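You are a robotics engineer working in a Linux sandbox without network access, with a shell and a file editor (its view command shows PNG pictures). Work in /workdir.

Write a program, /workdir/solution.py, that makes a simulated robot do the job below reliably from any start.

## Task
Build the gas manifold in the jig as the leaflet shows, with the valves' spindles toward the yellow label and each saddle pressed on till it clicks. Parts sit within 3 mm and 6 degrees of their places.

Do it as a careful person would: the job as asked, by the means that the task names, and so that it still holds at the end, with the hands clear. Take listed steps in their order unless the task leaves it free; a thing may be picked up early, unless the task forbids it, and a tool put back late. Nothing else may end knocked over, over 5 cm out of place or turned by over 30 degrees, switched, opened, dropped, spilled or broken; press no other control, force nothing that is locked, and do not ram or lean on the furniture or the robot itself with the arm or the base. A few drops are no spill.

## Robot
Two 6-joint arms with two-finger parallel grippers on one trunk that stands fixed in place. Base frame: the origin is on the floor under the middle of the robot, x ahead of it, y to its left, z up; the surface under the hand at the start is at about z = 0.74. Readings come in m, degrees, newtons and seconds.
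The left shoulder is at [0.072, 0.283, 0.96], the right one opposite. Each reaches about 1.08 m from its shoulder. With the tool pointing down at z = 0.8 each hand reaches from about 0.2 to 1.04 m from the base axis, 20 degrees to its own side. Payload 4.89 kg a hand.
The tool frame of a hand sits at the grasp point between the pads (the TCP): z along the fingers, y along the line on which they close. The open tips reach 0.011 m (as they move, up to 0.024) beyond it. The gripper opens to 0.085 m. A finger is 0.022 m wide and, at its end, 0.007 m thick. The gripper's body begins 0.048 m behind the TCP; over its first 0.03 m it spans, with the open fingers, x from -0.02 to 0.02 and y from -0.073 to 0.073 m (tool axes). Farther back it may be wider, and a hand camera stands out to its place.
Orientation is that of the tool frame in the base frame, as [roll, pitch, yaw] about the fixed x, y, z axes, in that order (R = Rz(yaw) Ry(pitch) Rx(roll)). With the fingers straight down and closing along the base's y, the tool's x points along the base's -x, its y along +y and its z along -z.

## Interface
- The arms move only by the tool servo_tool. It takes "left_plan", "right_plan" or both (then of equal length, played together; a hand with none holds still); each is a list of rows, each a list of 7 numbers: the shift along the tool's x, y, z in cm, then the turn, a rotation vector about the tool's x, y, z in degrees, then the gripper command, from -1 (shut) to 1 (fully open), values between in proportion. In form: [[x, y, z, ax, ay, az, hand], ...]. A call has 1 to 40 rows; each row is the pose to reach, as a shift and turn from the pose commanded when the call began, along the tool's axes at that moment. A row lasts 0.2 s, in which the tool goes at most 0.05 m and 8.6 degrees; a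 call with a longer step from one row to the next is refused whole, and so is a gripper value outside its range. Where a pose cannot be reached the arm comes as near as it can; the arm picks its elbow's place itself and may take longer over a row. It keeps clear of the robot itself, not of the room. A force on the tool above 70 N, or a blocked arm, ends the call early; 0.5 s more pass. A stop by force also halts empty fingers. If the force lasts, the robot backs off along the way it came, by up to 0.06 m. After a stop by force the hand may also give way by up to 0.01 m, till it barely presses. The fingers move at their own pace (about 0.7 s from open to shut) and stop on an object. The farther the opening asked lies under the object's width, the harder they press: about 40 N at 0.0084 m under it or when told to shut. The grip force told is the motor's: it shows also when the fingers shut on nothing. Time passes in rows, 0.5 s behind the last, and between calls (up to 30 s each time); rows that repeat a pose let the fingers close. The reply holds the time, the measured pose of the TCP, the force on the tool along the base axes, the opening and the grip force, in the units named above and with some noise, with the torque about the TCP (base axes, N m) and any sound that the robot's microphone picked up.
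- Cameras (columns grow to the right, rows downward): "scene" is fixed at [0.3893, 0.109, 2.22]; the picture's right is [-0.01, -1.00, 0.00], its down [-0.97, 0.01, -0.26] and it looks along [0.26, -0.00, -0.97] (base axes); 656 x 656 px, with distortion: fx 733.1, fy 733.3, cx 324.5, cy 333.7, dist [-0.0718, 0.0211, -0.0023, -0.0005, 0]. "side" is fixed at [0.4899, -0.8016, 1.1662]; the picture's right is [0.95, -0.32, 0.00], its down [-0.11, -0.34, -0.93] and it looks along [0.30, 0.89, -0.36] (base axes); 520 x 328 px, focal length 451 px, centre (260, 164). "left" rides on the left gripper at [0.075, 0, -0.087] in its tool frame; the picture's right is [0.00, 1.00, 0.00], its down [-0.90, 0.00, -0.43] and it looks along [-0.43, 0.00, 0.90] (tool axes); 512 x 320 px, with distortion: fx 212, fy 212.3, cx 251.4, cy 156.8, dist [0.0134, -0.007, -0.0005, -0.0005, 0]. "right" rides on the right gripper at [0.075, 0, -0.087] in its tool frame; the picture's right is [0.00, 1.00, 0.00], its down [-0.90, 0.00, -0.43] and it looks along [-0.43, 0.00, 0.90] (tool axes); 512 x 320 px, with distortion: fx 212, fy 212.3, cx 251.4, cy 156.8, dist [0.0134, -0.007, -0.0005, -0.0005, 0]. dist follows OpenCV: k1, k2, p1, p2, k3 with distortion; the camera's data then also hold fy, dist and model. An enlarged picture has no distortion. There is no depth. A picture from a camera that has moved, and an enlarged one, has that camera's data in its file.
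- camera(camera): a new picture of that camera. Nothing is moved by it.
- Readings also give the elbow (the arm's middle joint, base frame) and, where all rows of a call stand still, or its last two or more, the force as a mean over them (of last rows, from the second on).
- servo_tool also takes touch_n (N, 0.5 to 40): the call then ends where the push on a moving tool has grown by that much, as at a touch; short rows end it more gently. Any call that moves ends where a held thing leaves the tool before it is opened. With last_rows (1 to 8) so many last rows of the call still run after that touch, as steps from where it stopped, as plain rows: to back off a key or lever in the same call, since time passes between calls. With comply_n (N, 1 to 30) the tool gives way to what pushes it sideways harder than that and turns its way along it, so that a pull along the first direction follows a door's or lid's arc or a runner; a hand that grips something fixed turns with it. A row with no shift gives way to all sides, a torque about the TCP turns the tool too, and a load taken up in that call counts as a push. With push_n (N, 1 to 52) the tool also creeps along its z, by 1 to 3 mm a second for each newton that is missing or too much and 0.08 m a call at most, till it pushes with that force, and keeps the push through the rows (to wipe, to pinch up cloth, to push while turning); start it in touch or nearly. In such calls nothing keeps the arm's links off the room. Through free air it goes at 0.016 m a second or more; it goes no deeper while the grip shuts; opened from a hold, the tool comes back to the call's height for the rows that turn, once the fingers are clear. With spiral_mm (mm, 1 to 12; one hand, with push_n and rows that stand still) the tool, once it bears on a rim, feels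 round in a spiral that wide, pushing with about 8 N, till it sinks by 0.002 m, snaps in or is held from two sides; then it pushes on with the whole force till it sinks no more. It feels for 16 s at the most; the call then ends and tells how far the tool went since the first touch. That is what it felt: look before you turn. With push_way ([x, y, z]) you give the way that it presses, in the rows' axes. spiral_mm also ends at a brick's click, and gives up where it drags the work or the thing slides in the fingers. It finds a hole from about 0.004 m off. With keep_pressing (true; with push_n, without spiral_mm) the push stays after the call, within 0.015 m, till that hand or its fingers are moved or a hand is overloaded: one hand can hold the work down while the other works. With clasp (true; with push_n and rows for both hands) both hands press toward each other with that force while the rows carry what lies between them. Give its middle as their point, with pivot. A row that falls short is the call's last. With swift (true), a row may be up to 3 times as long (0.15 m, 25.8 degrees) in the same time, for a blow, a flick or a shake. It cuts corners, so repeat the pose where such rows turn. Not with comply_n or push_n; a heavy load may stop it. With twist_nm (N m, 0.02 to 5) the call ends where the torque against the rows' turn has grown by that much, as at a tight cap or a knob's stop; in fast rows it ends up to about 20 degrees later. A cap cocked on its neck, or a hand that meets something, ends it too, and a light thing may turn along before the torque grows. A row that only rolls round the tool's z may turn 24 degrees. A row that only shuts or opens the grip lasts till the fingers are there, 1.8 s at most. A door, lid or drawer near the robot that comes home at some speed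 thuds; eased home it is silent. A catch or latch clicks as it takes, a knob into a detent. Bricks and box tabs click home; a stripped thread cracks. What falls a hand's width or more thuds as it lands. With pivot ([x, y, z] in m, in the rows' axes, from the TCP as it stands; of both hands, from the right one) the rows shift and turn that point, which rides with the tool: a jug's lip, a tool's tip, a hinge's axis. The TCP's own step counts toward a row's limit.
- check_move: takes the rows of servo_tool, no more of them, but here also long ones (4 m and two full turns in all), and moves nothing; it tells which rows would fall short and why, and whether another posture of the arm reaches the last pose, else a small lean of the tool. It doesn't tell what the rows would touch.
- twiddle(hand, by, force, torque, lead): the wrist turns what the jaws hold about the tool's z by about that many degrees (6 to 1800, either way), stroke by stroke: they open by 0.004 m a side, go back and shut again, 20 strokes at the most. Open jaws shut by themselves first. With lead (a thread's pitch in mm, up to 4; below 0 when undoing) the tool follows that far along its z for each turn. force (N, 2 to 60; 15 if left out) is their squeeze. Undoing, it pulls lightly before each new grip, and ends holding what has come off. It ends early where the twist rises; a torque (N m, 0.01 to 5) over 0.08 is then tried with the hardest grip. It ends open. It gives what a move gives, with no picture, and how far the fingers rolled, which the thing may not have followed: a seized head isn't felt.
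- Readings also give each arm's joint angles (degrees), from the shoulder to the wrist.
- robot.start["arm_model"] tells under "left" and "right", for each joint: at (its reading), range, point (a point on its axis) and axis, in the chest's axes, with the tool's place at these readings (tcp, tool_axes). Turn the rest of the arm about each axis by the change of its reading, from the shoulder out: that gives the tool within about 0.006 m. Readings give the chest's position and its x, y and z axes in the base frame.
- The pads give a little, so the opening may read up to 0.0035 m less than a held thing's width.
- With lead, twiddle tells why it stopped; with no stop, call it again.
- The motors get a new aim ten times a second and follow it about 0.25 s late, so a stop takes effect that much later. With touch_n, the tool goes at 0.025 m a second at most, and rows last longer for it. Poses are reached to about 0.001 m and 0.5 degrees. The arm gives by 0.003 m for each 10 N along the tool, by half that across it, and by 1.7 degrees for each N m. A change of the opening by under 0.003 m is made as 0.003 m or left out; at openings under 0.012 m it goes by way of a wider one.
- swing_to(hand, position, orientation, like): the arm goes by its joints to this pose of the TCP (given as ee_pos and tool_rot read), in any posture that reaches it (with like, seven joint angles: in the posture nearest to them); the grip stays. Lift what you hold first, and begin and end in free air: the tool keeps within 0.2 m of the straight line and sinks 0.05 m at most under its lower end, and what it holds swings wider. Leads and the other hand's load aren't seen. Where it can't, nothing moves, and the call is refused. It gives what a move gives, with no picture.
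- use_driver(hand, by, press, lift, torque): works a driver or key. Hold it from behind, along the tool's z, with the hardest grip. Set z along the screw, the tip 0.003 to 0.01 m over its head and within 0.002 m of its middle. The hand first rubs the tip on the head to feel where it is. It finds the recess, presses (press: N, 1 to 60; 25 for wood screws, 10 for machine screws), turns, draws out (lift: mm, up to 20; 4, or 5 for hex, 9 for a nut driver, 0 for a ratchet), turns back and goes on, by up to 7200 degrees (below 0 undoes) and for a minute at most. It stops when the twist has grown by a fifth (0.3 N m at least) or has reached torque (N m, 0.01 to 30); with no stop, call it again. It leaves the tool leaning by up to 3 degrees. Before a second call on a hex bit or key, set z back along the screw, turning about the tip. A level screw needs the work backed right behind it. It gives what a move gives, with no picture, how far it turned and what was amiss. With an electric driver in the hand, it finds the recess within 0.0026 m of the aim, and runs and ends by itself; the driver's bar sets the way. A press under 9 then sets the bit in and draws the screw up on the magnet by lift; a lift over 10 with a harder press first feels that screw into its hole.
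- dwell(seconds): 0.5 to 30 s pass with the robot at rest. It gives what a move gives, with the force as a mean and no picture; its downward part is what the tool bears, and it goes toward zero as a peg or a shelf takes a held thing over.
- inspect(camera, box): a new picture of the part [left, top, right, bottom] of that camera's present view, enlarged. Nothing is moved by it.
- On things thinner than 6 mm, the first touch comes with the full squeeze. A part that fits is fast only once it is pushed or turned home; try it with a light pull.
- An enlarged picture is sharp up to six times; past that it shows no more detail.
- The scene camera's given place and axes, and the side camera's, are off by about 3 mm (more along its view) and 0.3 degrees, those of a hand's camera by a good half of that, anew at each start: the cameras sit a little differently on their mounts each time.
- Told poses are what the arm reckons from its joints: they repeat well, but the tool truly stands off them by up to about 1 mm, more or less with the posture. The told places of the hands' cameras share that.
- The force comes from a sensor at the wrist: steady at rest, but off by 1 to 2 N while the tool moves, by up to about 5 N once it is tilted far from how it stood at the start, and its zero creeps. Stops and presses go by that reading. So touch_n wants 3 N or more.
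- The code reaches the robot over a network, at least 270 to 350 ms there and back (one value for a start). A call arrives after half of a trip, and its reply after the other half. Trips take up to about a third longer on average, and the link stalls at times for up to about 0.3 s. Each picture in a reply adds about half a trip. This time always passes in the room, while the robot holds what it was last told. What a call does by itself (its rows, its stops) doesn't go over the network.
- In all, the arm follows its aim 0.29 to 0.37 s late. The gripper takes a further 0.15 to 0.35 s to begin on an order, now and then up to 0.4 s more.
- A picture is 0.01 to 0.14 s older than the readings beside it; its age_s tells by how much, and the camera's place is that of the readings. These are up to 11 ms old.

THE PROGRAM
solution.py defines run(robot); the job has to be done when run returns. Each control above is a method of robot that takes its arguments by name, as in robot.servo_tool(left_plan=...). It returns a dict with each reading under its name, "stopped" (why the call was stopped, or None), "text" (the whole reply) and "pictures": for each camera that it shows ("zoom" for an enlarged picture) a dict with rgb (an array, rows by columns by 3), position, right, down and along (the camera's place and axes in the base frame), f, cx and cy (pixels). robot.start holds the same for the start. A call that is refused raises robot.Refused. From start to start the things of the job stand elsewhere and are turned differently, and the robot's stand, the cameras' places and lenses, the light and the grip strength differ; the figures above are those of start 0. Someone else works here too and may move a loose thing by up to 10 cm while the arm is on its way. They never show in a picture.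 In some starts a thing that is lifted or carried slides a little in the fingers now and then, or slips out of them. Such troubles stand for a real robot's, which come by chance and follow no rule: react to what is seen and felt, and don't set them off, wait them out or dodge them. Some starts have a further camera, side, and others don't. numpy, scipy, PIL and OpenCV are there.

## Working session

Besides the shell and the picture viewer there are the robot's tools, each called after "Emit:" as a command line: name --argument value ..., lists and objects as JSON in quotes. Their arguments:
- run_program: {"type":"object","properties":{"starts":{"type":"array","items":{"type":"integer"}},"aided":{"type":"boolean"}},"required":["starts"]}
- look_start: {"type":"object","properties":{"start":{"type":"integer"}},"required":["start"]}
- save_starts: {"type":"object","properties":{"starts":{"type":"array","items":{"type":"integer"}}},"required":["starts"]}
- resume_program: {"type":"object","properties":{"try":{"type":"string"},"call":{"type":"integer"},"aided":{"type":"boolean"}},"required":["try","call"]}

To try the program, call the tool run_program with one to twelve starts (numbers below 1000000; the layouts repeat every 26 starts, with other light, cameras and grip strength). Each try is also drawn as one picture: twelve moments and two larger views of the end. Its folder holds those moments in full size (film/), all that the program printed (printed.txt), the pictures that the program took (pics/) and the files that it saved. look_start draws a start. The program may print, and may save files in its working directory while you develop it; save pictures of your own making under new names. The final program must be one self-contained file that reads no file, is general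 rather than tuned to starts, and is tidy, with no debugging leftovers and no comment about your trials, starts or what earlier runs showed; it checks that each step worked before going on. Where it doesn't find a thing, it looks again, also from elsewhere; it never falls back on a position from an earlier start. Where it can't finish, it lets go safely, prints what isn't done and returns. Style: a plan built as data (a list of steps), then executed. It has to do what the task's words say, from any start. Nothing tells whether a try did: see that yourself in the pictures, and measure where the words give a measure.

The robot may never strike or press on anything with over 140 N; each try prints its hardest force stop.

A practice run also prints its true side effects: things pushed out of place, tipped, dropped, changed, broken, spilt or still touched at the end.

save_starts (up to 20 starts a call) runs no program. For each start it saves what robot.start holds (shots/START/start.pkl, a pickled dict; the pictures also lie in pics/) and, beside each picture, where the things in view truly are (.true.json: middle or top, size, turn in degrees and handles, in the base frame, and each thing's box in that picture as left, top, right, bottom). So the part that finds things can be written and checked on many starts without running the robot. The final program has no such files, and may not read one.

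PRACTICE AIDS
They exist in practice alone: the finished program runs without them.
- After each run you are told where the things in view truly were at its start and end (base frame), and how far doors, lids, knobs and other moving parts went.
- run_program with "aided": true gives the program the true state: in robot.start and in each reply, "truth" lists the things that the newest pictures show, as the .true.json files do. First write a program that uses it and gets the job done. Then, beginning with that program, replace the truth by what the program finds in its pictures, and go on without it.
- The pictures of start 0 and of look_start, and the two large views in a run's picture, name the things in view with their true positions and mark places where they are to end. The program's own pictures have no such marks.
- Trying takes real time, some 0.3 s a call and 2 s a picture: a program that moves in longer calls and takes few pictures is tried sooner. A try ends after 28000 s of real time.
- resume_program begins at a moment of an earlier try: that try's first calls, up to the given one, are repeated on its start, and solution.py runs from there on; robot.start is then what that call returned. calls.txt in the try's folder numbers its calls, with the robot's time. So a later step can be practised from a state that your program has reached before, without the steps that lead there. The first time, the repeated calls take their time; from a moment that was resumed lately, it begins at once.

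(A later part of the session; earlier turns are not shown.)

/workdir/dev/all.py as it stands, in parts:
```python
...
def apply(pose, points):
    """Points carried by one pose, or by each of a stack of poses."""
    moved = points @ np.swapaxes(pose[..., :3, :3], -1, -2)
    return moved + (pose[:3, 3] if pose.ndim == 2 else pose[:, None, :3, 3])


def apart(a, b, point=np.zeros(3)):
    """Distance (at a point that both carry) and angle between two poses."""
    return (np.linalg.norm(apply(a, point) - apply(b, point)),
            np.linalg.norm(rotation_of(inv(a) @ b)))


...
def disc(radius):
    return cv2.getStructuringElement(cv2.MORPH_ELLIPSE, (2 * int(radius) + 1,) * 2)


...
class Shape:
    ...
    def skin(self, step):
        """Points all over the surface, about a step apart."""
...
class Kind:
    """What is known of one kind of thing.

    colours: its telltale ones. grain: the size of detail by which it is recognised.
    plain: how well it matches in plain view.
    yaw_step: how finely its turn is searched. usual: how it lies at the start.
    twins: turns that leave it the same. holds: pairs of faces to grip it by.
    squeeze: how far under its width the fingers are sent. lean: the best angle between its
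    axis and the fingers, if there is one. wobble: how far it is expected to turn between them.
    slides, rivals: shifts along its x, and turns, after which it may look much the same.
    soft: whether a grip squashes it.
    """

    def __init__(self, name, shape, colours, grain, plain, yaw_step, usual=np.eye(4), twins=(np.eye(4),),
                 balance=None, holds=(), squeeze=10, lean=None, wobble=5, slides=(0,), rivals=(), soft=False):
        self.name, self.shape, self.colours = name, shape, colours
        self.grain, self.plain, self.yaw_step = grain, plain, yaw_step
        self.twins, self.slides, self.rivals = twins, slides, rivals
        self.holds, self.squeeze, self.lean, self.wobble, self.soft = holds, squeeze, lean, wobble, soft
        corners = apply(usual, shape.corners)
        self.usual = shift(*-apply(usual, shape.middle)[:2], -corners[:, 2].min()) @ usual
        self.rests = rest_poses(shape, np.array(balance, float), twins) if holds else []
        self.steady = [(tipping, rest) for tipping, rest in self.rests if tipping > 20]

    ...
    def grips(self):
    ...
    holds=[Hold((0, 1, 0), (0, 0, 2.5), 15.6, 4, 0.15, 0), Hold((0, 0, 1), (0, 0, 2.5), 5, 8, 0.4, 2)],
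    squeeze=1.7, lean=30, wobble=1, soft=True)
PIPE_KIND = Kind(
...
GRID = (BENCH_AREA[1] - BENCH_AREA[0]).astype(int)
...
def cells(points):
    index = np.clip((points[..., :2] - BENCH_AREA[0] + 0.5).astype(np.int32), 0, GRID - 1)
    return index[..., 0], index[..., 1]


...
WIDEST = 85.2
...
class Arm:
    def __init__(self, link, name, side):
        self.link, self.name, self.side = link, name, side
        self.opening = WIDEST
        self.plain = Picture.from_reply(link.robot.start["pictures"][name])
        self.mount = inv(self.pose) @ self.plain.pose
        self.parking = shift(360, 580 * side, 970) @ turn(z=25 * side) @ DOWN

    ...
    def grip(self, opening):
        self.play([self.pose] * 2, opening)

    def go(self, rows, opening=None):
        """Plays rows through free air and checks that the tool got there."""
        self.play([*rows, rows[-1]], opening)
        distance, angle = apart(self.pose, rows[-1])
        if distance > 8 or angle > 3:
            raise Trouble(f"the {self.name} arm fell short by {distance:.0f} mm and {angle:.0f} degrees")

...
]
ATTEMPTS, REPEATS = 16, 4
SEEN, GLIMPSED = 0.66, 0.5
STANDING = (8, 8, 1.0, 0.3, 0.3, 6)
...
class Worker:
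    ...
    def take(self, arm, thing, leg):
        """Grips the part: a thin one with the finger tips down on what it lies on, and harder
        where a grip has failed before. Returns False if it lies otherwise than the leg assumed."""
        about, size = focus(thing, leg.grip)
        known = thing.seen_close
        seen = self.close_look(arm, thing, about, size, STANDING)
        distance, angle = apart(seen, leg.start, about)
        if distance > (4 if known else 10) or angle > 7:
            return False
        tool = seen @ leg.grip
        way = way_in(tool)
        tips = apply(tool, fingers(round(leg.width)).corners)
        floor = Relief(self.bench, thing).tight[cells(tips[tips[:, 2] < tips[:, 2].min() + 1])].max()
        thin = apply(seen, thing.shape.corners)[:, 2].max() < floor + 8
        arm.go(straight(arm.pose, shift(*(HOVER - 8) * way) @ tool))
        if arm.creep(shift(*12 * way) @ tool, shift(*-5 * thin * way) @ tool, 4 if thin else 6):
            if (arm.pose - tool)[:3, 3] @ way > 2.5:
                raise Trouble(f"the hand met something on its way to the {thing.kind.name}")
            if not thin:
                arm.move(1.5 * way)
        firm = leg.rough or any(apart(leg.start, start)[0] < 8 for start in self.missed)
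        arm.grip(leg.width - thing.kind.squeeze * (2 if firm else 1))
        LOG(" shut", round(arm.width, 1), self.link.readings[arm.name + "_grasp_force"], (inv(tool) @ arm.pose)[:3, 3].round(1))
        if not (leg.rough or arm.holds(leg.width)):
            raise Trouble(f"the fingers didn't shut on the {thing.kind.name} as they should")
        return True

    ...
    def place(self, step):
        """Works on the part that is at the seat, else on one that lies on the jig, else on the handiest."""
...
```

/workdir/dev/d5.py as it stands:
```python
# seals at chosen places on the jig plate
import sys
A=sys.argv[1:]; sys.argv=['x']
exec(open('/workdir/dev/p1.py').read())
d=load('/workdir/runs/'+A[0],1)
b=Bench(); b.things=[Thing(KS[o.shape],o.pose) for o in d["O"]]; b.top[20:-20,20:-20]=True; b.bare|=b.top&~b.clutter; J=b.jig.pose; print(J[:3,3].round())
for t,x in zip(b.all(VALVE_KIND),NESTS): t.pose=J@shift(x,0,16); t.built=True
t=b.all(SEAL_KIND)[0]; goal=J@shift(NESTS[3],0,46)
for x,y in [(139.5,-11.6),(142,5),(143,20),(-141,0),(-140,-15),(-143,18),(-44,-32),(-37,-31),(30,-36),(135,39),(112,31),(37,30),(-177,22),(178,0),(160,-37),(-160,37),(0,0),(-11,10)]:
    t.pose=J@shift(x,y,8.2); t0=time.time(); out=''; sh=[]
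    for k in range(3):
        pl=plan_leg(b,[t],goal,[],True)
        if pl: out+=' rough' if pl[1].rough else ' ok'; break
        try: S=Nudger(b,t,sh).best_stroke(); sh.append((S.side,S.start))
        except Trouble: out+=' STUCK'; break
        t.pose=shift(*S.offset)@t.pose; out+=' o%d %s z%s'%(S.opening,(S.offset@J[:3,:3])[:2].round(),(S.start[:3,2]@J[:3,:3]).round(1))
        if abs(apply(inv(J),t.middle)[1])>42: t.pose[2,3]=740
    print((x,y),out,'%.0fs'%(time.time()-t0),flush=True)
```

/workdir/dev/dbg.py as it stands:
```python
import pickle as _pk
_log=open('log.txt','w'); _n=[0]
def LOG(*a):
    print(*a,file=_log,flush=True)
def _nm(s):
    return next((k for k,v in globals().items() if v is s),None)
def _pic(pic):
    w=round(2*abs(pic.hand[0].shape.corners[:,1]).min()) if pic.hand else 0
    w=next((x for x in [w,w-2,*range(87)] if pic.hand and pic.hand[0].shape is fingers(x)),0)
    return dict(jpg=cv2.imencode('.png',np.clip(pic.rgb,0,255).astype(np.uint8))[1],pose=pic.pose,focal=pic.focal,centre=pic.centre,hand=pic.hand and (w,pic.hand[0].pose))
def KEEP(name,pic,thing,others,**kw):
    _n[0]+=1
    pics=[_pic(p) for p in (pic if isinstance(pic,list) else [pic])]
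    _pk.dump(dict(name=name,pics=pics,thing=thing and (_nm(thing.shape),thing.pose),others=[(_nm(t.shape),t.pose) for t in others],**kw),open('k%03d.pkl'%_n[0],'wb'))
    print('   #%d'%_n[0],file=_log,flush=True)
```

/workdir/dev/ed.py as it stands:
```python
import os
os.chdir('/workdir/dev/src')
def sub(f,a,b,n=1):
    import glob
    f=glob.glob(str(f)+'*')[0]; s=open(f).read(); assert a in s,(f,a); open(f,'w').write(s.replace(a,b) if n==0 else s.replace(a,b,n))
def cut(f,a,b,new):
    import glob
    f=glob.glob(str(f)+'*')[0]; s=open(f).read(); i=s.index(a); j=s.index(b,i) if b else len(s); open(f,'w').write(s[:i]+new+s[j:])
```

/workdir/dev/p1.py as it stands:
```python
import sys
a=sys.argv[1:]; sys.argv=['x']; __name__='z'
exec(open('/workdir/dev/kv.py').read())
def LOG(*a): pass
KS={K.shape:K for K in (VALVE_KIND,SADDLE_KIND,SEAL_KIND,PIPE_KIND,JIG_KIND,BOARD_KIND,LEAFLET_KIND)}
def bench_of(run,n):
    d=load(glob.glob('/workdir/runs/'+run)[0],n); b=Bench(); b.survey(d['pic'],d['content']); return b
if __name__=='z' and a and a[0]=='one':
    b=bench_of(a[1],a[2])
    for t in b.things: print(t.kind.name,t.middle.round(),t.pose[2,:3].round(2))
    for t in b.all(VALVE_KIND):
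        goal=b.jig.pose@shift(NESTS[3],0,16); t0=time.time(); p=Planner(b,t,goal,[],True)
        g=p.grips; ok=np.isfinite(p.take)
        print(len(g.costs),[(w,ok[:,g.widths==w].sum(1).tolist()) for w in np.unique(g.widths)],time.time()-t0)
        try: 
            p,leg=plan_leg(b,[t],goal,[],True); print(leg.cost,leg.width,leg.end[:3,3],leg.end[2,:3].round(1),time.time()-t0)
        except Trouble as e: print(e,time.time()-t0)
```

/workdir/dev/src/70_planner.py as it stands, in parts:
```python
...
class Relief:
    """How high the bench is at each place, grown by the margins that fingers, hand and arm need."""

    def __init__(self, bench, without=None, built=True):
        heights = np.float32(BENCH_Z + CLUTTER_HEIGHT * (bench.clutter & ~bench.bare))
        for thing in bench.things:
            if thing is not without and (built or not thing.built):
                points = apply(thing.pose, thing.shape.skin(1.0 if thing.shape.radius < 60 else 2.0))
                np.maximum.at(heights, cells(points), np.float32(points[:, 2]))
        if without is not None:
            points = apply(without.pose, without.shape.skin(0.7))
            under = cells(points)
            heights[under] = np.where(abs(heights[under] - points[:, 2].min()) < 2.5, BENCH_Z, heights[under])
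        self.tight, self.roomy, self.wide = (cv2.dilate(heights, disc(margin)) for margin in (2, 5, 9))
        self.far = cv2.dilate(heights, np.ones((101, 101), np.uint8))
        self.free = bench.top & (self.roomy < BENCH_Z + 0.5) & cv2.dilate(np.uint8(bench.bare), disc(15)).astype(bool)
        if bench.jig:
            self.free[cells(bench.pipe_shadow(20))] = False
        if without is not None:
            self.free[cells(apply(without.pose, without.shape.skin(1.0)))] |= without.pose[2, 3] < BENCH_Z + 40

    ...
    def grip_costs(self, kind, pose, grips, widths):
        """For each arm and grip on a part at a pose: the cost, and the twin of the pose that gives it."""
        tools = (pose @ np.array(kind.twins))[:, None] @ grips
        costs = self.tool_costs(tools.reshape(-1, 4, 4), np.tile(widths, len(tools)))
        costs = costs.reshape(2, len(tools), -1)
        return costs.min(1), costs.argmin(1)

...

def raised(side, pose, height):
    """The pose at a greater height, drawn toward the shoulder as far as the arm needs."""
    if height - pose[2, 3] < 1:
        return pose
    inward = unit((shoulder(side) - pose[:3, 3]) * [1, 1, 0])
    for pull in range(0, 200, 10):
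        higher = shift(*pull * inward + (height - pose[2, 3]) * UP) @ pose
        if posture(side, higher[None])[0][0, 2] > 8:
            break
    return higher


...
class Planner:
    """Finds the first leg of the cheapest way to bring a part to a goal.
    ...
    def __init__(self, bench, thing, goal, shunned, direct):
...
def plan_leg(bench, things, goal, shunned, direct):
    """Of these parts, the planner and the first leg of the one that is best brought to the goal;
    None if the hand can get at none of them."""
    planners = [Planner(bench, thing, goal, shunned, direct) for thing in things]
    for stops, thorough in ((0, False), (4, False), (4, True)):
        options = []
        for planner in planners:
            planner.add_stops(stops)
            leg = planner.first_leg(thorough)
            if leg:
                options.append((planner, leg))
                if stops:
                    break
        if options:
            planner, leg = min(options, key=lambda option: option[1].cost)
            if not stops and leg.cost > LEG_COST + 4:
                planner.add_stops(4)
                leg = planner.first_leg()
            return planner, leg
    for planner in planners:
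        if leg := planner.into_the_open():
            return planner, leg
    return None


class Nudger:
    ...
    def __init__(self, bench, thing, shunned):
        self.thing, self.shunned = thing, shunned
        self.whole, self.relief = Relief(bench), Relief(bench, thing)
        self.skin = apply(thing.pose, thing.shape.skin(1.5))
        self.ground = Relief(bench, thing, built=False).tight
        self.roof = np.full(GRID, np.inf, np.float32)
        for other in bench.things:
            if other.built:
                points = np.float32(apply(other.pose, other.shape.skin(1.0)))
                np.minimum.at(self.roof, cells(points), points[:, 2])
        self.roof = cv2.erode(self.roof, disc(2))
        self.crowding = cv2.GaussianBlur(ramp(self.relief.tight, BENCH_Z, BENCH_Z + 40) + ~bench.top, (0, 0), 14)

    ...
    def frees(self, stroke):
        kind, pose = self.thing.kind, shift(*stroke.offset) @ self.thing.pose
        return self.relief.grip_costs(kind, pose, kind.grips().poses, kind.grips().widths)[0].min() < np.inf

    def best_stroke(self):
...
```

```bash
cd /workdir && python3 - <<'E'
exec(open('/workdir/dev/ed.py').read())
sub(70,"def __init__(self, bench, without=None, built=True):","def __init__(self, bench, without=None, parts=True):")
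sub(70,"if thing is not without and (built or not thing.built):","if thing is not without and (parts or not thing.kind.holds):")
sub(70,'''def raised(side, pose, height):''','''def roof_of(bench, without):
    """How low the other parts reach over each place."""
    roof = np.full(GRID, np.inf, np.float32)
    for thing in bench.things:
        if thing.kind.holds and thing is not without:
            points = np.float32(apply(thing.pose, thing.shape.skin(1.0)))
            np.minimum.at(roof, cells(points), points[:, 2])
    return cv2.erode(roof, disc(2))


def is_under(roof, shape, pose):
    """Whether a part would meet the roof when it is lifted."""
    points = apply(pose, shape.skin(1.5))
    return (roof[cells(points)][roof[cells(points)] < np.inf] > points[:, 2].max() - 1).any()


def raised(side, pose, height):''')
sub(70,'''    planners = [Planner(bench, thing, goal, shunned, direct) for thing in things]
''','''    planners = [Planner(bench, thing, goal, shunned, direct) for thing in things
                if not is_under(roof_of(bench, thing), thing.shape, thing.pose)]
''')
cut(70,"        self.ground = Relief(bench, thing, built=False).tight","        self.crowding","""        self.ground, self.roof = Relief(bench, thing, parts=False).tight, roof_of(bench, thing)
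""")
sub(70,'''        return self.relief.grip_costs(kind, pose, kind.grips().poses, kind.grips().widths)[0].min() < np.inf
''','''        return (not is_under(self.roof, kind.shape, pose)
                and self.relief.grip_costs(kind, pose, kind.grips().poses, kind.grips().widths)[0].min() < np.inf)
''')
sub(70,'''    points = apply(pose, shape.skin(1.5))
    return (roof[cells(points)][roof[cells(points)] < np.inf] > points[:, 2].max() - 1).any()
''','''    points = apply(pose, shape.skin(1.5))
    over = roof[cells(points)]
    return (over[over < np.inf] > points[:, 2].max() - 1).any()
''')
sub(80,'''        self.opening = WIDEST
''','''        self.opening, self.light_squeeze = WIDEST, 1.3
''')
sub(80,'''    def go(self, rows''','''    def pinch(self, width):
        """Shuts on a rubber part, anew if need be, till the fingers press just enough: harder, it may spring out."""
        for attempt in range(6):
            if attempt:
                self.grip(width + 5)
            with suppress(Trouble):
                self.grip(width - self.light_squeeze)
            force = self.link.readings[self.name + "_grasp_force"]
            LOG(" pinch", round(self.light_squeeze, 1), round(self.width, 1), force)
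            if 0.5 < force < 3:
                return
            self.light_squeeze -= min(force - 1.7, 4) / 4

    def go(self, rows''')
sub(90,'''        """Grips the part: a thin one with the finger tips down on what it lies on, and harder
        where a grip has failed before. Returns False if it lies otherwise than the leg assumed."""''','''        """Grips the part; a thin one with the finger tips down on what it lies on.
        Returns False if it lies otherwise than the leg assumed."""''')
sub(90,'''        firm = leg.rough or any(apart(leg.start, start)[0] < 8 for start in self.missed)
        arm.grip(leg.width - thing.kind.squeeze * (2 if firm else 1))
''','''        if not thing.kind.soft:
            arm.grip(leg.width - SQUEEZE * (2 if leg.rough else 1))
        elif leg.rough or any(apart(leg.start, start)[0] < 8 for start in self.missed):
            arm.grip(leg.width - SQUEEZE / 3)
        else:
            arm.pinch(leg.width)
''')
sub(90,"ATTEMPTS, REPEATS = 16, 4\n","ATTEMPTS, REPEATS = 24, 4\nSQUEEZE = 10\n")
sub(40,'''    squeeze: how far under its width the fingers are sent. lean: the best angle between its
    axis and the fingers, if there is one. wobble: how far it is expected to turn between them.
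''','''    lean: the best angle between its axis and the fingers, if there is one.
    wobble: how far it is expected to turn between them.
''')
sub(40,"holds=(), squeeze=10, lean=None","holds=(), lean=None")
sub(40,"self.holds, self.squeeze, self.lean, self.wobble, self.soft = holds, squeeze, lean, wobble, soft","self.holds, self.lean, self.wobble, self.soft = holds, lean, wobble, soft")
sub(40,"squeeze=1.7, lean=30","lean=30")
E
grep -n "missed" dev/src/*.py
sed -i 's/for x,y in \[/for x,y in [(-111,-36),(-112,-45),(-37,-31),(37,30),/' dev/d5.py
(timeout 560 python3 dev/d5.py 035_start89 > /tmp/v.txt 2>&1 &); timeout 560 python3 dev/d5.py 035_start106 | head -7; sleep 30; head -12 /tmp/v.txt
```

```text
dev/src/90_work.py:60:        self.shunned, self.missed, self.finished = [], [], set()
dev/src/90_work.py:300:        elif leg.rough or any(apart(leg.start, start)[0] < 8 for start in self.missed):
dev/src/90_work.py:418:            self.missed.append(leg.start)
[826. 102. 740.]
(-111, -36)  STUCK 17s
(-112, -45)  STUCK 29s
(-37, -31)  STUCK 9s
(37, 30)  o80 [-46.  12.] z[ 0. -0. -1.] rough 15s
(139.5, -11.6)  o30 [ -0. -48.] z[ 0.   0.3 -1. ] ok 10s
(142, 5)  o30 [ 0. 48.] z[ 0. -0. -1.] ok 8s
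[879.  47. 740.]
(-111, -36)  STUCK 15s
(-112, -45)  STUCK 29s
(-37, -31)  STUCK 9s
(37, 30)  o80 [-48.  -0.] z[ 0.3  0.  -1. ] ok 10s
(139.5, -11.6)  o55 [  0. -48.] z[-0. -0. -1.] ok 9s
(142, 5)  o30 [  0. -24.] z[-0. -0. -1.] o30 [  0. -48.] z[-0.   0.3 -1. ] ok 19s
(143, 20)  o55 [-0. 48.] z[-0. -0. -1.] ok 9s
(-141, 0)  o55 [-0. 48.] z[-0. -0. -1.] ok 8sTraceback (most recent call last):
  File "/workdir/dev/d5.py", line 18, in <module>
    print((x,y),out,'%.0fs'%(time.time()-t0),flush=True)
    ~~~~~^^^^^^^^^^^^^^^^^^^^^^^^^^^^^^^^^^^^^^^^^^^^^^^
BrokenPipeError: [Errno 32] Broken pipe
Exception ignored on flushing sys.stdout:
BrokenPipeError: [Errno 32] Broken pipe
```

```bash
cd /workdir; ls; ls dev dev/src; wc -l dev/src/*; cat dev/mk.sh dev/final.sh
```

```text
__pycache__
dev
mont.py
pics
runs
shots
solution.py
start0
v
dev:
P1.json
P2.json
P3.json
all.py
base0.py
c1.py
c2.py
c3.py
c4.py
c5.py
cams.py
d1.py
d2.py
d3.py
d4.py
d5.py
d6.py
dbg.py
e1.py
e2.py
e3.py
e4.py
e5.py
ed.py
final.sh
fit0.py
good014.py
inject.py
inject2.py
kv.py
lg.sh
lib.py
m1.py
m2.py
m3.py
m4.py
mk.sh
p1.py
p2.py
p3.py
p4.py
p5.py
p6.py
p7.py
p8.py
q1.py
q2.py
q3.py
q4.py
q5.py
q6.py
s1.py
s2.py
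s3.py
s4.py
seals.sh
show.py
src
src_015
src_023
src_031
src_035pre
t1.py
t2.py
t3.py
t4.py
t5.py
t_drag.py
t_seal.py
t_sq.py
var.py
z1.py
z10.py
z2.py
z3.py
z4.py
z5.py
z6.py
z7.py
z8.py
z9.py

dev/src:
10_geometry.py
20_shapes.py
30_vision.py
40_kinds.py
50_bench.py
60_reach.py
70_planner.py
80_arm.py
90_work.py
    80 dev/src/10_geometry.py
   210 dev/src/20_shapes.py
   287 dev/src/30_vision.py
   143 dev/src/40_kinds.py
   246 dev/src/50_bench.py
   100 dev/src/60_reach.py
   400 dev/src/70_planner.py
   146 dev/src/80_arm.py
   516 dev/src/90_work.py
  2128 total
cd /workdir; cat dev/src/*.py dev/dbg.py $1 > solution.py; python3 -m py_compile solution.py
cd /workdir
python3 - <<'P'
import glob,re,ast
s=''.join(open(f).read() for f in sorted(glob.glob('dev/src/*.py')))
s='\n'.join(l for l in s.split('\n') if not re.match(r'\s*(LOG|KEEP)\(',l)).rstrip()+'\n'
s=re.sub(r'\n{4,}','\n\n\n',s)
open('solution.py','w').write(s)
tree=ast.parse(s)
assert 'LOG' not in s and 'KEEP' not in s
for n,l in enumerate(s.split('\n'),1):
    if len(l)>120: print('long',n,len(l),l.strip()[:60])
names=[n.id for n in ast.walk(tree) if isinstance(n,ast.Name) and isinstance(n.ctx,ast.Load)]+[n.attr for n in ast.walk(tree) if isinstance(n,ast.Attribute) and isinstance(n.ctx,ast.Load)]
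for f in ast.walk(tree):
    if isinstance(f,(ast.FunctionDef,ast.ClassDef)) and f.name not in names and f.name not in('run','__init__'): print('unused def',f.name)
    if isinstance(f,ast.FunctionDef):
        L={n.id for n in ast.walk(f) if isinstance(n,ast.Name) and isinstance(n.ctx,ast.Load)}
        for v in {n.id for n in ast.walk(f) if isinstance(n,ast.Name) and isinstance(n.ctx,ast.Store)}|{a.arg for a in f.args.args}:
            if v not in L and v not in('_','self'): print('unused var',f.name,v)
    if isinstance(f,ast.Attribute) and isinstance(f.ctx,ast.Store) and f.attr not in names: print('unused attr',f.attr)
for a in tree.body:
    if isinstance(a,ast.Assign):
        for n in ast.walk(a):
            if isinstance(n,ast.Name) and isinstance(n.ctx,ast.Store) and n.id not in names: print('unused const',n.id)
print(len(s.split('\n')),'lines')
P
```

```bash
cd /workdir; cat dev/src/70_planner*
```

```text
# ---------------------------------------------------------------- planning

HOVER = 45.0
GAP = 12.0
CLUTTER_HEIGHT = 90.0
LEG_COST = 4.0
LEANS, FINE_LEANS = (np.array([turn(z=yaw) @ DOWN @ turn(y=lean) for yaw in np.arange(0, 360, step)
                               for lean in np.arange(-60, 61, step)]) for step in (15, 7.5))

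# One grip on a part, from start to end. A final leg ends at the goal, as this twin of it. A rough
# one only gets the part into the open: it may turn in the fingers, and topple when it is let go.
Leg = namedtuple("Leg", "cost side grip width start end twin final rough", defaults=(None, None, False, False))
# A push that is to move a part by an offset.
Stroke = namedtuple("Stroke", "cost side opening start end offset")


def way_in(tool):
    """The line, as near to upright as the pads allow, on which the open hand comes and goes."""
    return unit(UP - tool[:3, 1] * tool[2, 1])


class Relief:
    """How high the bench is at each place, grown by the margins that fingers, hand and arm need."""

    def __init__(self, bench, without=None, parts=True):
        heights = np.float32(BENCH_Z + CLUTTER_HEIGHT * (bench.clutter & ~bench.bare))
        for thing in bench.things:
            if thing is not without and (parts or not thing.kind.holds):
                points = apply(thing.pose, thing.shape.skin(1.0 if thing.shape.radius < 60 else 2.0))
                np.maximum.at(heights, cells(points), np.float32(points[:, 2]))
        if without is not None:
            points = apply(without.pose, without.shape.skin(0.7))
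            under = cells(points)
            heights[under] = np.where(abs(heights[under] - points[:, 2].min()) < 2.5, BENCH_Z, heights[under])
        self.tight, self.roomy, self.wide = (cv2.dilate(heights, disc(margin)) for margin in (2, 5, 9))
        self.far = cv2.dilate(heights, np.ones((101, 101), np.uint8))
        self.free = bench.top & (self.roomy < BENCH_Z + 0.5) & cv2.dilate(np.uint8(bench.bare), disc(15)).astype(bool)
        if bench.jig:
            self.free[cells(bench.pipe_shadow(20))] = False
        if without is not None:
            self.free[cells(apply(without.pose, without.shape.skin(1.0)))] |= without.pose[2, 3] < BENCH_Z + 40

    @staticmethod
    def room(heights, poses, points):
        """For each pose, how far the lowest of the points that it carries is above the heights."""
        rooms = [np.zeros(0)]
        for start in range(0, len(poses), 400):
            carried = apply(np.float32(poses[start:start + 400]), np.float32(points))
            rooms.append((carried[..., 2] - heights[cells(carried)]).min(1))
        return np.concatenate(rooms)

    def arm_room(self, links):
        return (links[..., 2] - self.far[cells(links)]).min(1) - 62

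    def hand_costs(self, tools, width, gap):
        """What it costs to have the hand, open or shut on that width, at each of these poses."""
        widths = round(width), round(width + gap)
        tips = np.concatenate([fingers(opening).corners for opening in widths])
        costs = np.full(len(tools), np.inf)
        index = np.flatnonzero(self.room(self.tight, tools, tips) > 0.9)
        body = self.room(self.wide, tools[index], hand_body(widths[1]).skin(14))
        index, body = index[body > 4], body[body > 4]
        skin = np.concatenate([tips, *(fingers(opening).skin(5) for opening in widths)])
        tight, roomy = (self.room(heights, tools[index], skin) for heights in (self.tight, self.roomy))
        closeness = ramp(tight, 2.5, 0.9) + 0.7 * ramp(roomy, 0.9, -3) + ramp(body, 14, 4)
        costs[index] = np.where(tight > 0.9, closeness, np.inf)
        return costs

    def arm_costs(self, tools):
        """What it costs the left and the right arm to reach each of these tool poses."""
        costs = np.full((2, len(tools)), np.inf)
        index = np.flatnonzero(tools[:, 2, 2] < -0.48)
        near = tools[index]
        tilt = np.degrees(np.arccos(np.clip(-near[:, 2, 2], -1, 1)))
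        style = 0.8 * (tilt / 45) ** 2 + 3 * abs(near[:, 2, 1]) + ramp(near[:, 2, 0], 0.2, -0.8)
        for row, side in enumerate(SIDES):
            joints, links = posture(side, near)
            room = np.minimum(joint_room(joints), joint_room(posture(side, shift(z=HOVER) @ near)[0]))
            clear = self.arm_room(links)
            strain = ramp(room, 14, 0) + ramp(clear, 20, 0)
            costs[row, index] = np.where((room > 0) & (clear > 0), style + strain, np.inf)
        return costs

    def tool_costs(self, tools, widths, gap=GAP):
        """What it costs the left and the right arm to work at each of these tool poses."""
        costs = self.arm_costs(tools)
        for width in np.unique(widths):
            index = np.flatnonzero((widths == width) & (costs.min(0) < np.inf))
            costs[:, index] += self.hand_costs(tools[index], width, gap)
        return costs

    def grip_costs(self, kind, pose, grips, widths):
        """For each arm and grip on a part at a pose: the cost, and the twin of the pose that gives it."""
        tools = (pose @ np.array(kind.twins))[:, None] @ grips
        costs = self.tool_costs(tools.reshape(-1, 4, 4), np.tile(widths, len(tools)))
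        costs = costs.reshape(2, len(tools), -1)
        return costs.min(1), costs.argmin(1)

    def stops(self, kind, start, goal):
        """Free places on the bench, the handiest first, each with its cost and the poses that the part can take."""
        room = cv2.distanceTransform(np.pad(np.uint8(self.free), 1), cv2.DIST_L2, 5)[1:-1:10, 1:-1:10]
        places = np.stack(np.indices(room.shape), -1) * 10 + BENCH_AREA[0]
        detour = sum(np.linalg.norm(places - pose[:2, 3], axis=2) for pose in (start, goal))
        costs = detour / 500 + 2 * ramp(room, 90, 42) + 4 * ramp(reach_to(places), 820, 1020)
        costs[room <= 42] = np.inf
        yaws = [0] if kind.yaw_step == 360 else range(0, 360, 30)
        while costs.min() < np.inf:
            best = np.unravel_index(costs.argmin(), costs.shape)
            poses = [shift(*places[best], BENCH_Z) @ turn(z=yaw) @ rest
                     for _, rest in kind.steady for yaw in yaws]
            fitting = [pose for pose in poses if self.free[cells(apply(pose, kind.shape.skin(5)))].all()]
            yield places[best], costs[best], fitting
            costs[np.linalg.norm(places - places[best], axis=2) < 90] = np.inf

    def path(self, side, start, end, opening, load=np.zeros((0, 3))):
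        """Rows from one pose in free air to another, over everything between; load: points in the hand."""
        opening = round(opening)
        points = np.concatenate([fingers(opening).skin(5), hand_body(opening).skin(14), load])
        for rise in (0, 25, 50, 80, 120, 160, 210, 260):
            height = max(start[2, 3], end[2, 3]) + rise
            choices = [(start, end)] * (rise == 0) + [[raised(side, pose, height) for pose in (start, end)]]
            for (first, last), even in itertools.product(choices, (True, False)):
                rows = swing(side, first, last, even)
                if self.is_free(side, [first, *rows], points):
                    return ([*straight(start, first), first] * (first is not start) + rows
                            + [last, *straight(last, end)] * (last is not end))
        raise Trouble("no free way for the arm")

    def is_free(self, side, rows, points):
        """Whether the arm can play the rows, and keeps itself and the points that it carries clear of everything."""
        joints = posture(side, np.array(rows))[0]
        if (joints[1:-1, 2] < 8).any():
            return False
        shares = np.linspace(0, len(rows) - 1, 5 * len(rows))
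        tools = tool_poses(side, np.stack([np.interp(shares, range(len(rows)), angles) for angles in joints.T], 1))
        return self.room(self.wide, tools, points).min() > 14 and self.arm_room(posture(side, tools)[1]).min() > 0


def roof_of(bench, without):
    """How low the other parts reach over each place."""
    roof = np.full(GRID, np.inf, np.float32)
    for thing in bench.things:
        if thing.kind.holds and thing is not without:
            points = np.float32(apply(thing.pose, thing.shape.skin(1.0)))
            np.minimum.at(roof, cells(points), points[:, 2])
    return cv2.erode(roof, disc(2))


def is_under(roof, shape, pose):
    """Whether a part would meet the roof when it is lifted."""
    points = apply(pose, shape.skin(1.5))
    over = roof[cells(points)]
    return (over[over < np.inf] > points[:, 2].max() - 1).any()


def raised(side, pose, height):
    """The pose at a greater height, drawn toward the shoulder as far as the arm needs."""
    if height - pose[2, 3] < 1:
        return pose
    inward = unit((shoulder(side) - pose[:3, 3]) * [1, 1, 0])
    for pull in range(0, 200, 10):
        higher = shift(*pull * inward + (height - pose[2, 3]) * UP) @ pose
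        if posture(side, higher[None])[0][0, 2] > 8:
            break
    return higher


def tolls_for(shunned, tools):
    """Each arm's extra cost for tool poses like those, given with their side, at which it has failed before."""
    tolls = np.zeros((2, len(tools)))
    for side, tool in shunned:
        tolls[SIDES.index(side)] += 3 * ((np.linalg.norm(tools[:, :3, 3] - tool[:3, 3], axis=1) < 30)
                                         & ((tools[:, :3, :3] * tool[:3, :3]).sum((1, 2)) > 2.9))
    return tolls


def cost_of(move):
    return move.cost


def rough_legs(bench, thing, shunned):
    """The beginnings of legs on which the fingers shut on the part wherever they meet it, and may turn it."""
    skin = apply(thing.pose, thing.shape.skin(1.5)) - thing.middle
    size = min(thing.shape.radius, 20)
    places = list(itertools.product(np.arange(-14, 15, 1 + size / 6), size * np.arange(-0.75, 0.65, 0.125)))
    found = []
    for family, lean in enumerate(FINE_LEANS):
        points = skin @ lean[:3, :3]
        for aside, depth in places:
            caught = points[(abs(points[:, 0] - aside) < 10) & (points[:, 2] < depth - 1)]
            if len(caught) > 0.1 * len(points) and 12 < np.ptp(caught[:, 1]) < 66:
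                low, high = caught[:, 1].min(), caught[:, 1].max()
                width = 2 * np.ceil((high - low) / 2)
                skew = caught[caught[:, 1] > high - 1].mean(0) - caught[caught[:, 1] < low + 1].mean(0)
                tool = shift(*thing.middle) @ lean @ shift(aside, (low + high) / 2, depth - tip_depth(width))
                cost = 6 - 4 * len(caught) / len(points) + 4 * np.hypot(*skew[::2]) / width
                found.append((tool, width, cost, family))
    if not found:
        return []
    tools, widths, own, families = (np.array(field) for field in zip(*found))
    costs = np.maximum(Relief(bench, thing).tool_costs(tools, widths), Relief(bench).tool_costs(tools, widths + GAP, 0))
    costs += own + tolls_for(shunned, tools)
    return [Leg(costs[row, index], side, inv(thing.pose) @ tools[index], widths[index], thing.pose)
            for row, side in enumerate(SIDES) for index in best_of_each(families, costs[row])]


def best_of_each(families, costs):
    """The index of the lowest cost in each family that has a finite one."""
    order = np.argsort(costs)[:np.isfinite(costs).sum()]
    return order[np.unique(families[order], return_index=True)[1]]


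class Planner:
    """Finds the first leg of the cheapest way to bring a part to a goal.
    Unless direct, that leg ends at a stop on the bench."""

    def __init__(self, bench, thing, goal, shunned, direct):
        self.bench, self.thing, self.shunned, self.direct = bench, thing, shunned, direct
        self.kind, self.relief = thing.kind, Relief(bench, thing)
        self.stops = self.relief.stops(self.kind, thing.pose, goal)
        self.places, self.ends, self.tolls = [], [goal], [0.0]
        self.grips = grips = self.kind.grips()
        self.take, twins = self.relief.grip_costs(self.kind, thing.pose, grips.poses, grips.widths)
        self.put = self.relief.grip_costs(self.kind, goal, grips.poses, grips.widths)[0]
        self.starts = thing.pose @ np.array(self.kind.twins)[twins]
        self.take += [tolls_for(shunned, self.starts[row] @ grips.poses)[row] for row in range(len(SIDES))]

    def add_stops(self, count):
        for _, (place, toll, poses) in zip(range(count), self.stops):
            self.places.append(place)
            self.ends += poses
            self.tolls += [toll] * len(poses)

    def promising(self):
        """Of each family of grips, those that are best for taking, for putting, and for both."""
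        rankings = np.concatenate([self.take, self.put, self.take + self.put]) + self.grips.costs
        return np.unique(np.concatenate([best_of_each(self.grips.families, costs) for costs in rankings]))

    def first_leg(self, thorough=False):
        """The first of up to three legs by way of the stops added so far, or None."""
        if self.take.min() == np.inf:
            return None
        chosen = self.promising()
        if thorough:
            chosen = np.union1d(chosen, np.arange(0, len(self.grips.costs), 3))
        poses, widths, own, _ = (field[chosen] for field in self.grips)
        costs = np.array([self.put[:, chosen]]
                         + [self.relief.grip_costs(self.kind, end, poses, widths)[0] for end in self.ends[1:]])
        to_go = np.array([0.0] + [np.inf] * (len(costs) - 1))
        for _ in range(2):
            held = (costs + to_go[:, None, None]).min(0) + own
            to_go[1:] = LEG_COST + np.array(self.tolls[1:]) + (costs[1:] + held).min((1, 2), initial=np.inf)
        to_go[0] = 0 if self.direct else np.inf
        totals = self.take[:, chosen] + own + costs + to_go[:, None, None]
        if totals.min() == np.inf:
            return None
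        end, row, grip = np.unravel_index(totals.argmin(), totals.shape)
        leg = Leg(totals.min(), SIDES[row], poses[grip], widths[grip], self.starts[row, chosen[grip]])
        return self.ending(leg, end)[1]

    def ending(self, leg, end):
        """The cost of ending a leg at one of the ends, and that leg."""
        costs, twins = self.relief.grip_costs(self.kind, self.ends[end], leg.grip[None], [leg.width])
        row = SIDES.index(leg.side)
        twin = self.kind.twins[twins[row, 0]]
        return costs[row, 0] + self.tolls[end], leg._replace(end=self.ends[end] @ twin, twin=twin, final=end == 0)

    def into_the_open(self):
        """A leg, by any grip at all, that lets the part go at a free place, as near to a steady pose as may be."""
        legs = [Leg(self.take[row, index] + self.grips.costs[index] / 2, side, self.grips.poses[index],
                    self.grips.widths[index], self.starts[row, index])
                for index in self.promising() for row, side in enumerate(SIDES) if self.take[row, index] < np.inf]
        legs += rough_legs(self.bench, self.thing, self.shunned)
        steady = np.array([(rest @ twin)[2, :3] for _, rest in self.kind.steady for twin in self.kind.twins])
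        options = []
        for leg, place in itertools.product(sorted(legs, key=cost_of)[:20], self.places[:2]):
            points = np.concatenate([apply(inv(leg.grip), self.kind.shape.corners),
                                     fingers(round(leg.width + GAP)).corners])
            heights = BENCH_Z + 2 - apply(LEANS, points)[..., 2].min(1)
            tools = np.array([shift(*place, height) for height in heights]) @ LEANS
            ends = tools @ inv(leg.grip)
            costs = (leg.cost + 6 * (1 - (ends[:, 2, :3] @ steady.T).max(1))
                     + self.relief.tool_costs(tools, np.full(len(tools), leg.width))[SIDES.index(leg.side)])
            options.append(leg._replace(cost=costs.min(), end=ends[costs.argmin()], rough=True))
        return min((leg for leg in options if leg.cost < np.inf), key=cost_of, default=None)

    def set_down(self, leg):
        """The leg, ended at a stop on the bench instead; None if there is none."""
        self.add_stops(5)
        cost, leg = min((self.ending(leg, end) for end in range(1, len(self.ends))),
                        key=lambda pair: pair[0], default=(np.inf, None))
        return leg if cost < np.inf else None


def plan_leg(bench, things, goal, shunned, direct):
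    """Of these parts, the planner and the first leg of the one that is best brought to the goal;
    None if the hand can get at none of them."""
    planners = [Planner(bench, thing, goal, shunned, direct) for thing in things
                if not is_under(roof_of(bench, thing), thing.shape, thing.pose)]
    for stops, thorough in ((0, False), (4, False), (4, True)):
        options = []
        for planner in planners:
            planner.add_stops(stops)
            leg = planner.first_leg(thorough)
            if leg:
                options.append((planner, leg))
                if stops:
                    break
        if options:
            planner, leg = min(options, key=lambda option: option[1].cost)
            if not stops and leg.cost > LEG_COST + 4:
                planner.add_stops(4)
                leg = planner.first_leg()
            return planner, leg
    for planner in planners:
        if leg := planner.into_the_open():
            return planner, leg
    return None


class Nudger:
    """Finds a level stroke that pushes a part to where it can be gripped, under an overhang if need be:
    with shut fingers or, where there is little room, with one finger of the open hand."""

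    def __init__(self, bench, thing, shunned):
        self.thing, self.shunned = thing, shunned
        self.whole, self.relief = Relief(bench), Relief(bench, thing)
        self.skin = apply(thing.pose, thing.shape.skin(1.5))
        self.ground, self.roof = Relief(bench, thing, parts=False).tight, roof_of(bench, thing)
        self.crowding = cv2.GaussianBlur(ramp(self.relief.tight, BENCH_Z, BENCH_Z + 40) + ~bench.top, (0, 0), 14)

    def blocked(self, pose, points):
        """Which of the points are neither over everything nor under an overhang."""
        points = apply(np.float32(pose), np.float32(points))
        z, at = points[..., 2], cells(points)
        return (z < self.relief.tight[at] + 0.9) & ((z < self.ground[at] + 0.9) | (z > self.roof[at] - 1.5))

    def contacts(self, heading, opening):
        """Tool poses with a flat side of the fingers, or of one of them, against the back of the part."""
        way, aside, middle = np.array(level(heading)), np.array(level(heading + 90)), self.thing.middle
        skin = self.skin[abs((self.skin - middle) @ aside) < 15]
        low, high = skin[:, 2].min(), skin[:, 2].max()
        both = fingers(opening).skin(3)
        pushers = [both[both[:, 1] * side > 0] for side in BOTH] if opening else [both]
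        for pusher, yaw, lean in itertools.product(pushers, range(0, 360, 90), range(-45, 46, 15)):
            tool = turn(z=heading + yaw) @ DOWN @ turn(y=lean)
            tips = apply(tool, pusher)
            for height in np.arange(low + 2, high - 1.5, 8):
                front = tips[tips[:, 2] < tips[:, 2].min() + high + 1 - height]
                back = (front @ way).max() - ((skin - middle) @ way).min()
                place = middle - back * way - (front @ aside).mean() * aside
                yield shift(*place[:2], height - tips[:, 2].min()) @ tool

    def strokes(self, heading, opening):
        """For each length that the part can be pushed that way, the best stroke."""
        way, aside = np.array(level(heading)), np.array(level(heading + 90))
        offsets, run_ups = (grid.ravel() for grid in np.meshgrid(np.arange(-6, 6.5, 0.75), (4, 12, 20)))
        contacts = np.array(list(self.contacts(heading, opening)))
        starts = np.concatenate([shift(*offset * aside - run_up * way) @ contacts
                                 for offset, run_up in zip(offsets, run_ups)])
        offsets, run_ups = offsets.repeat(len(contacts)), run_ups.repeat(len(contacts))
        knuckles, body = hand_body(opening).skin(5), hand_body(opening).skin(14)
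        hand = np.concatenate([fingers(opening).skin(4), knuckles[knuckles[:, 2] > -53]])
        costs = self.whole.arm_costs(starts) / 4 + tolls_for(self.shunned, starts)
        costs += abs(offsets) / 4 + run_ups / 20 + (opening > 0)
        costs[:, self.whole.room(self.whole.tight, starts, hand) < 0.9] = np.inf
        for length in range(-16, 49, 4):
            moving = np.flatnonzero((costs.min(0) < np.inf) & (run_ups > -length))
            ends = starts[moving]
            ends[:, :3, 3] += np.outer(run_ups[moving] + length, way)
            costs[:, moving] += np.where(self.relief.arm_costs(ends) < np.inf, 0, np.inf)
            costs[:, moving[self.blocked(ends, hand).any(1)
                            | (self.relief.room(self.relief.wide, ends, body[body[:, 2] < -53]) < 4)]] = np.inf
            if costs.min() == np.inf or length > 0 and not self.can_slide(length * way):
                return
            if length > 0 and length % 8 == 0:
                row, index = np.unravel_index(costs.argmin(), costs.shape)
                place = self.thing.middle + length * way
                cost = (costs[row, index] + 10 * self.crowding[cells(place)] + 8 * ramp(reach_to(place[:2]), 900, 1100)
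                        + 3 * ramp(length, 16, 4) - length / 40)
                end = shift(*(run_ups[index] + length) * way) @ starts[index]
                yield Stroke(cost, SIDES[row], opening, starts[index], end, length * way)

    def can_slide(self, offset):
        touching = self.blocked(shift(z=1.5), self.skin)
        return self.blocked(shift(*offset + 1.5 * UP), self.skin[~touching]).mean() < 0.1

    def frees(self, stroke):
        kind, pose = self.thing.kind, shift(*stroke.offset) @ self.thing.pose
        return (not is_under(self.roof, kind.shape, pose)
                and self.relief.grip_costs(kind, pose, kind.grips().poses, kind.grips().widths)[0].min() < np.inf)

    def best_stroke(self):
        strokes = sorted((stroke for heading in range(0, 360, 15) if self.can_slide(8 * np.array(level(heading)))
                          for opening in (0, 30, 55, 80) for stroke in self.strokes(heading, opening)), key=cost_of)
        if not strokes:
            raise Trouble(f"the hand can't get at the {self.thing.kind.name}")
        return next(filter(self.frees, strokes[:60]), strokes[0])
```

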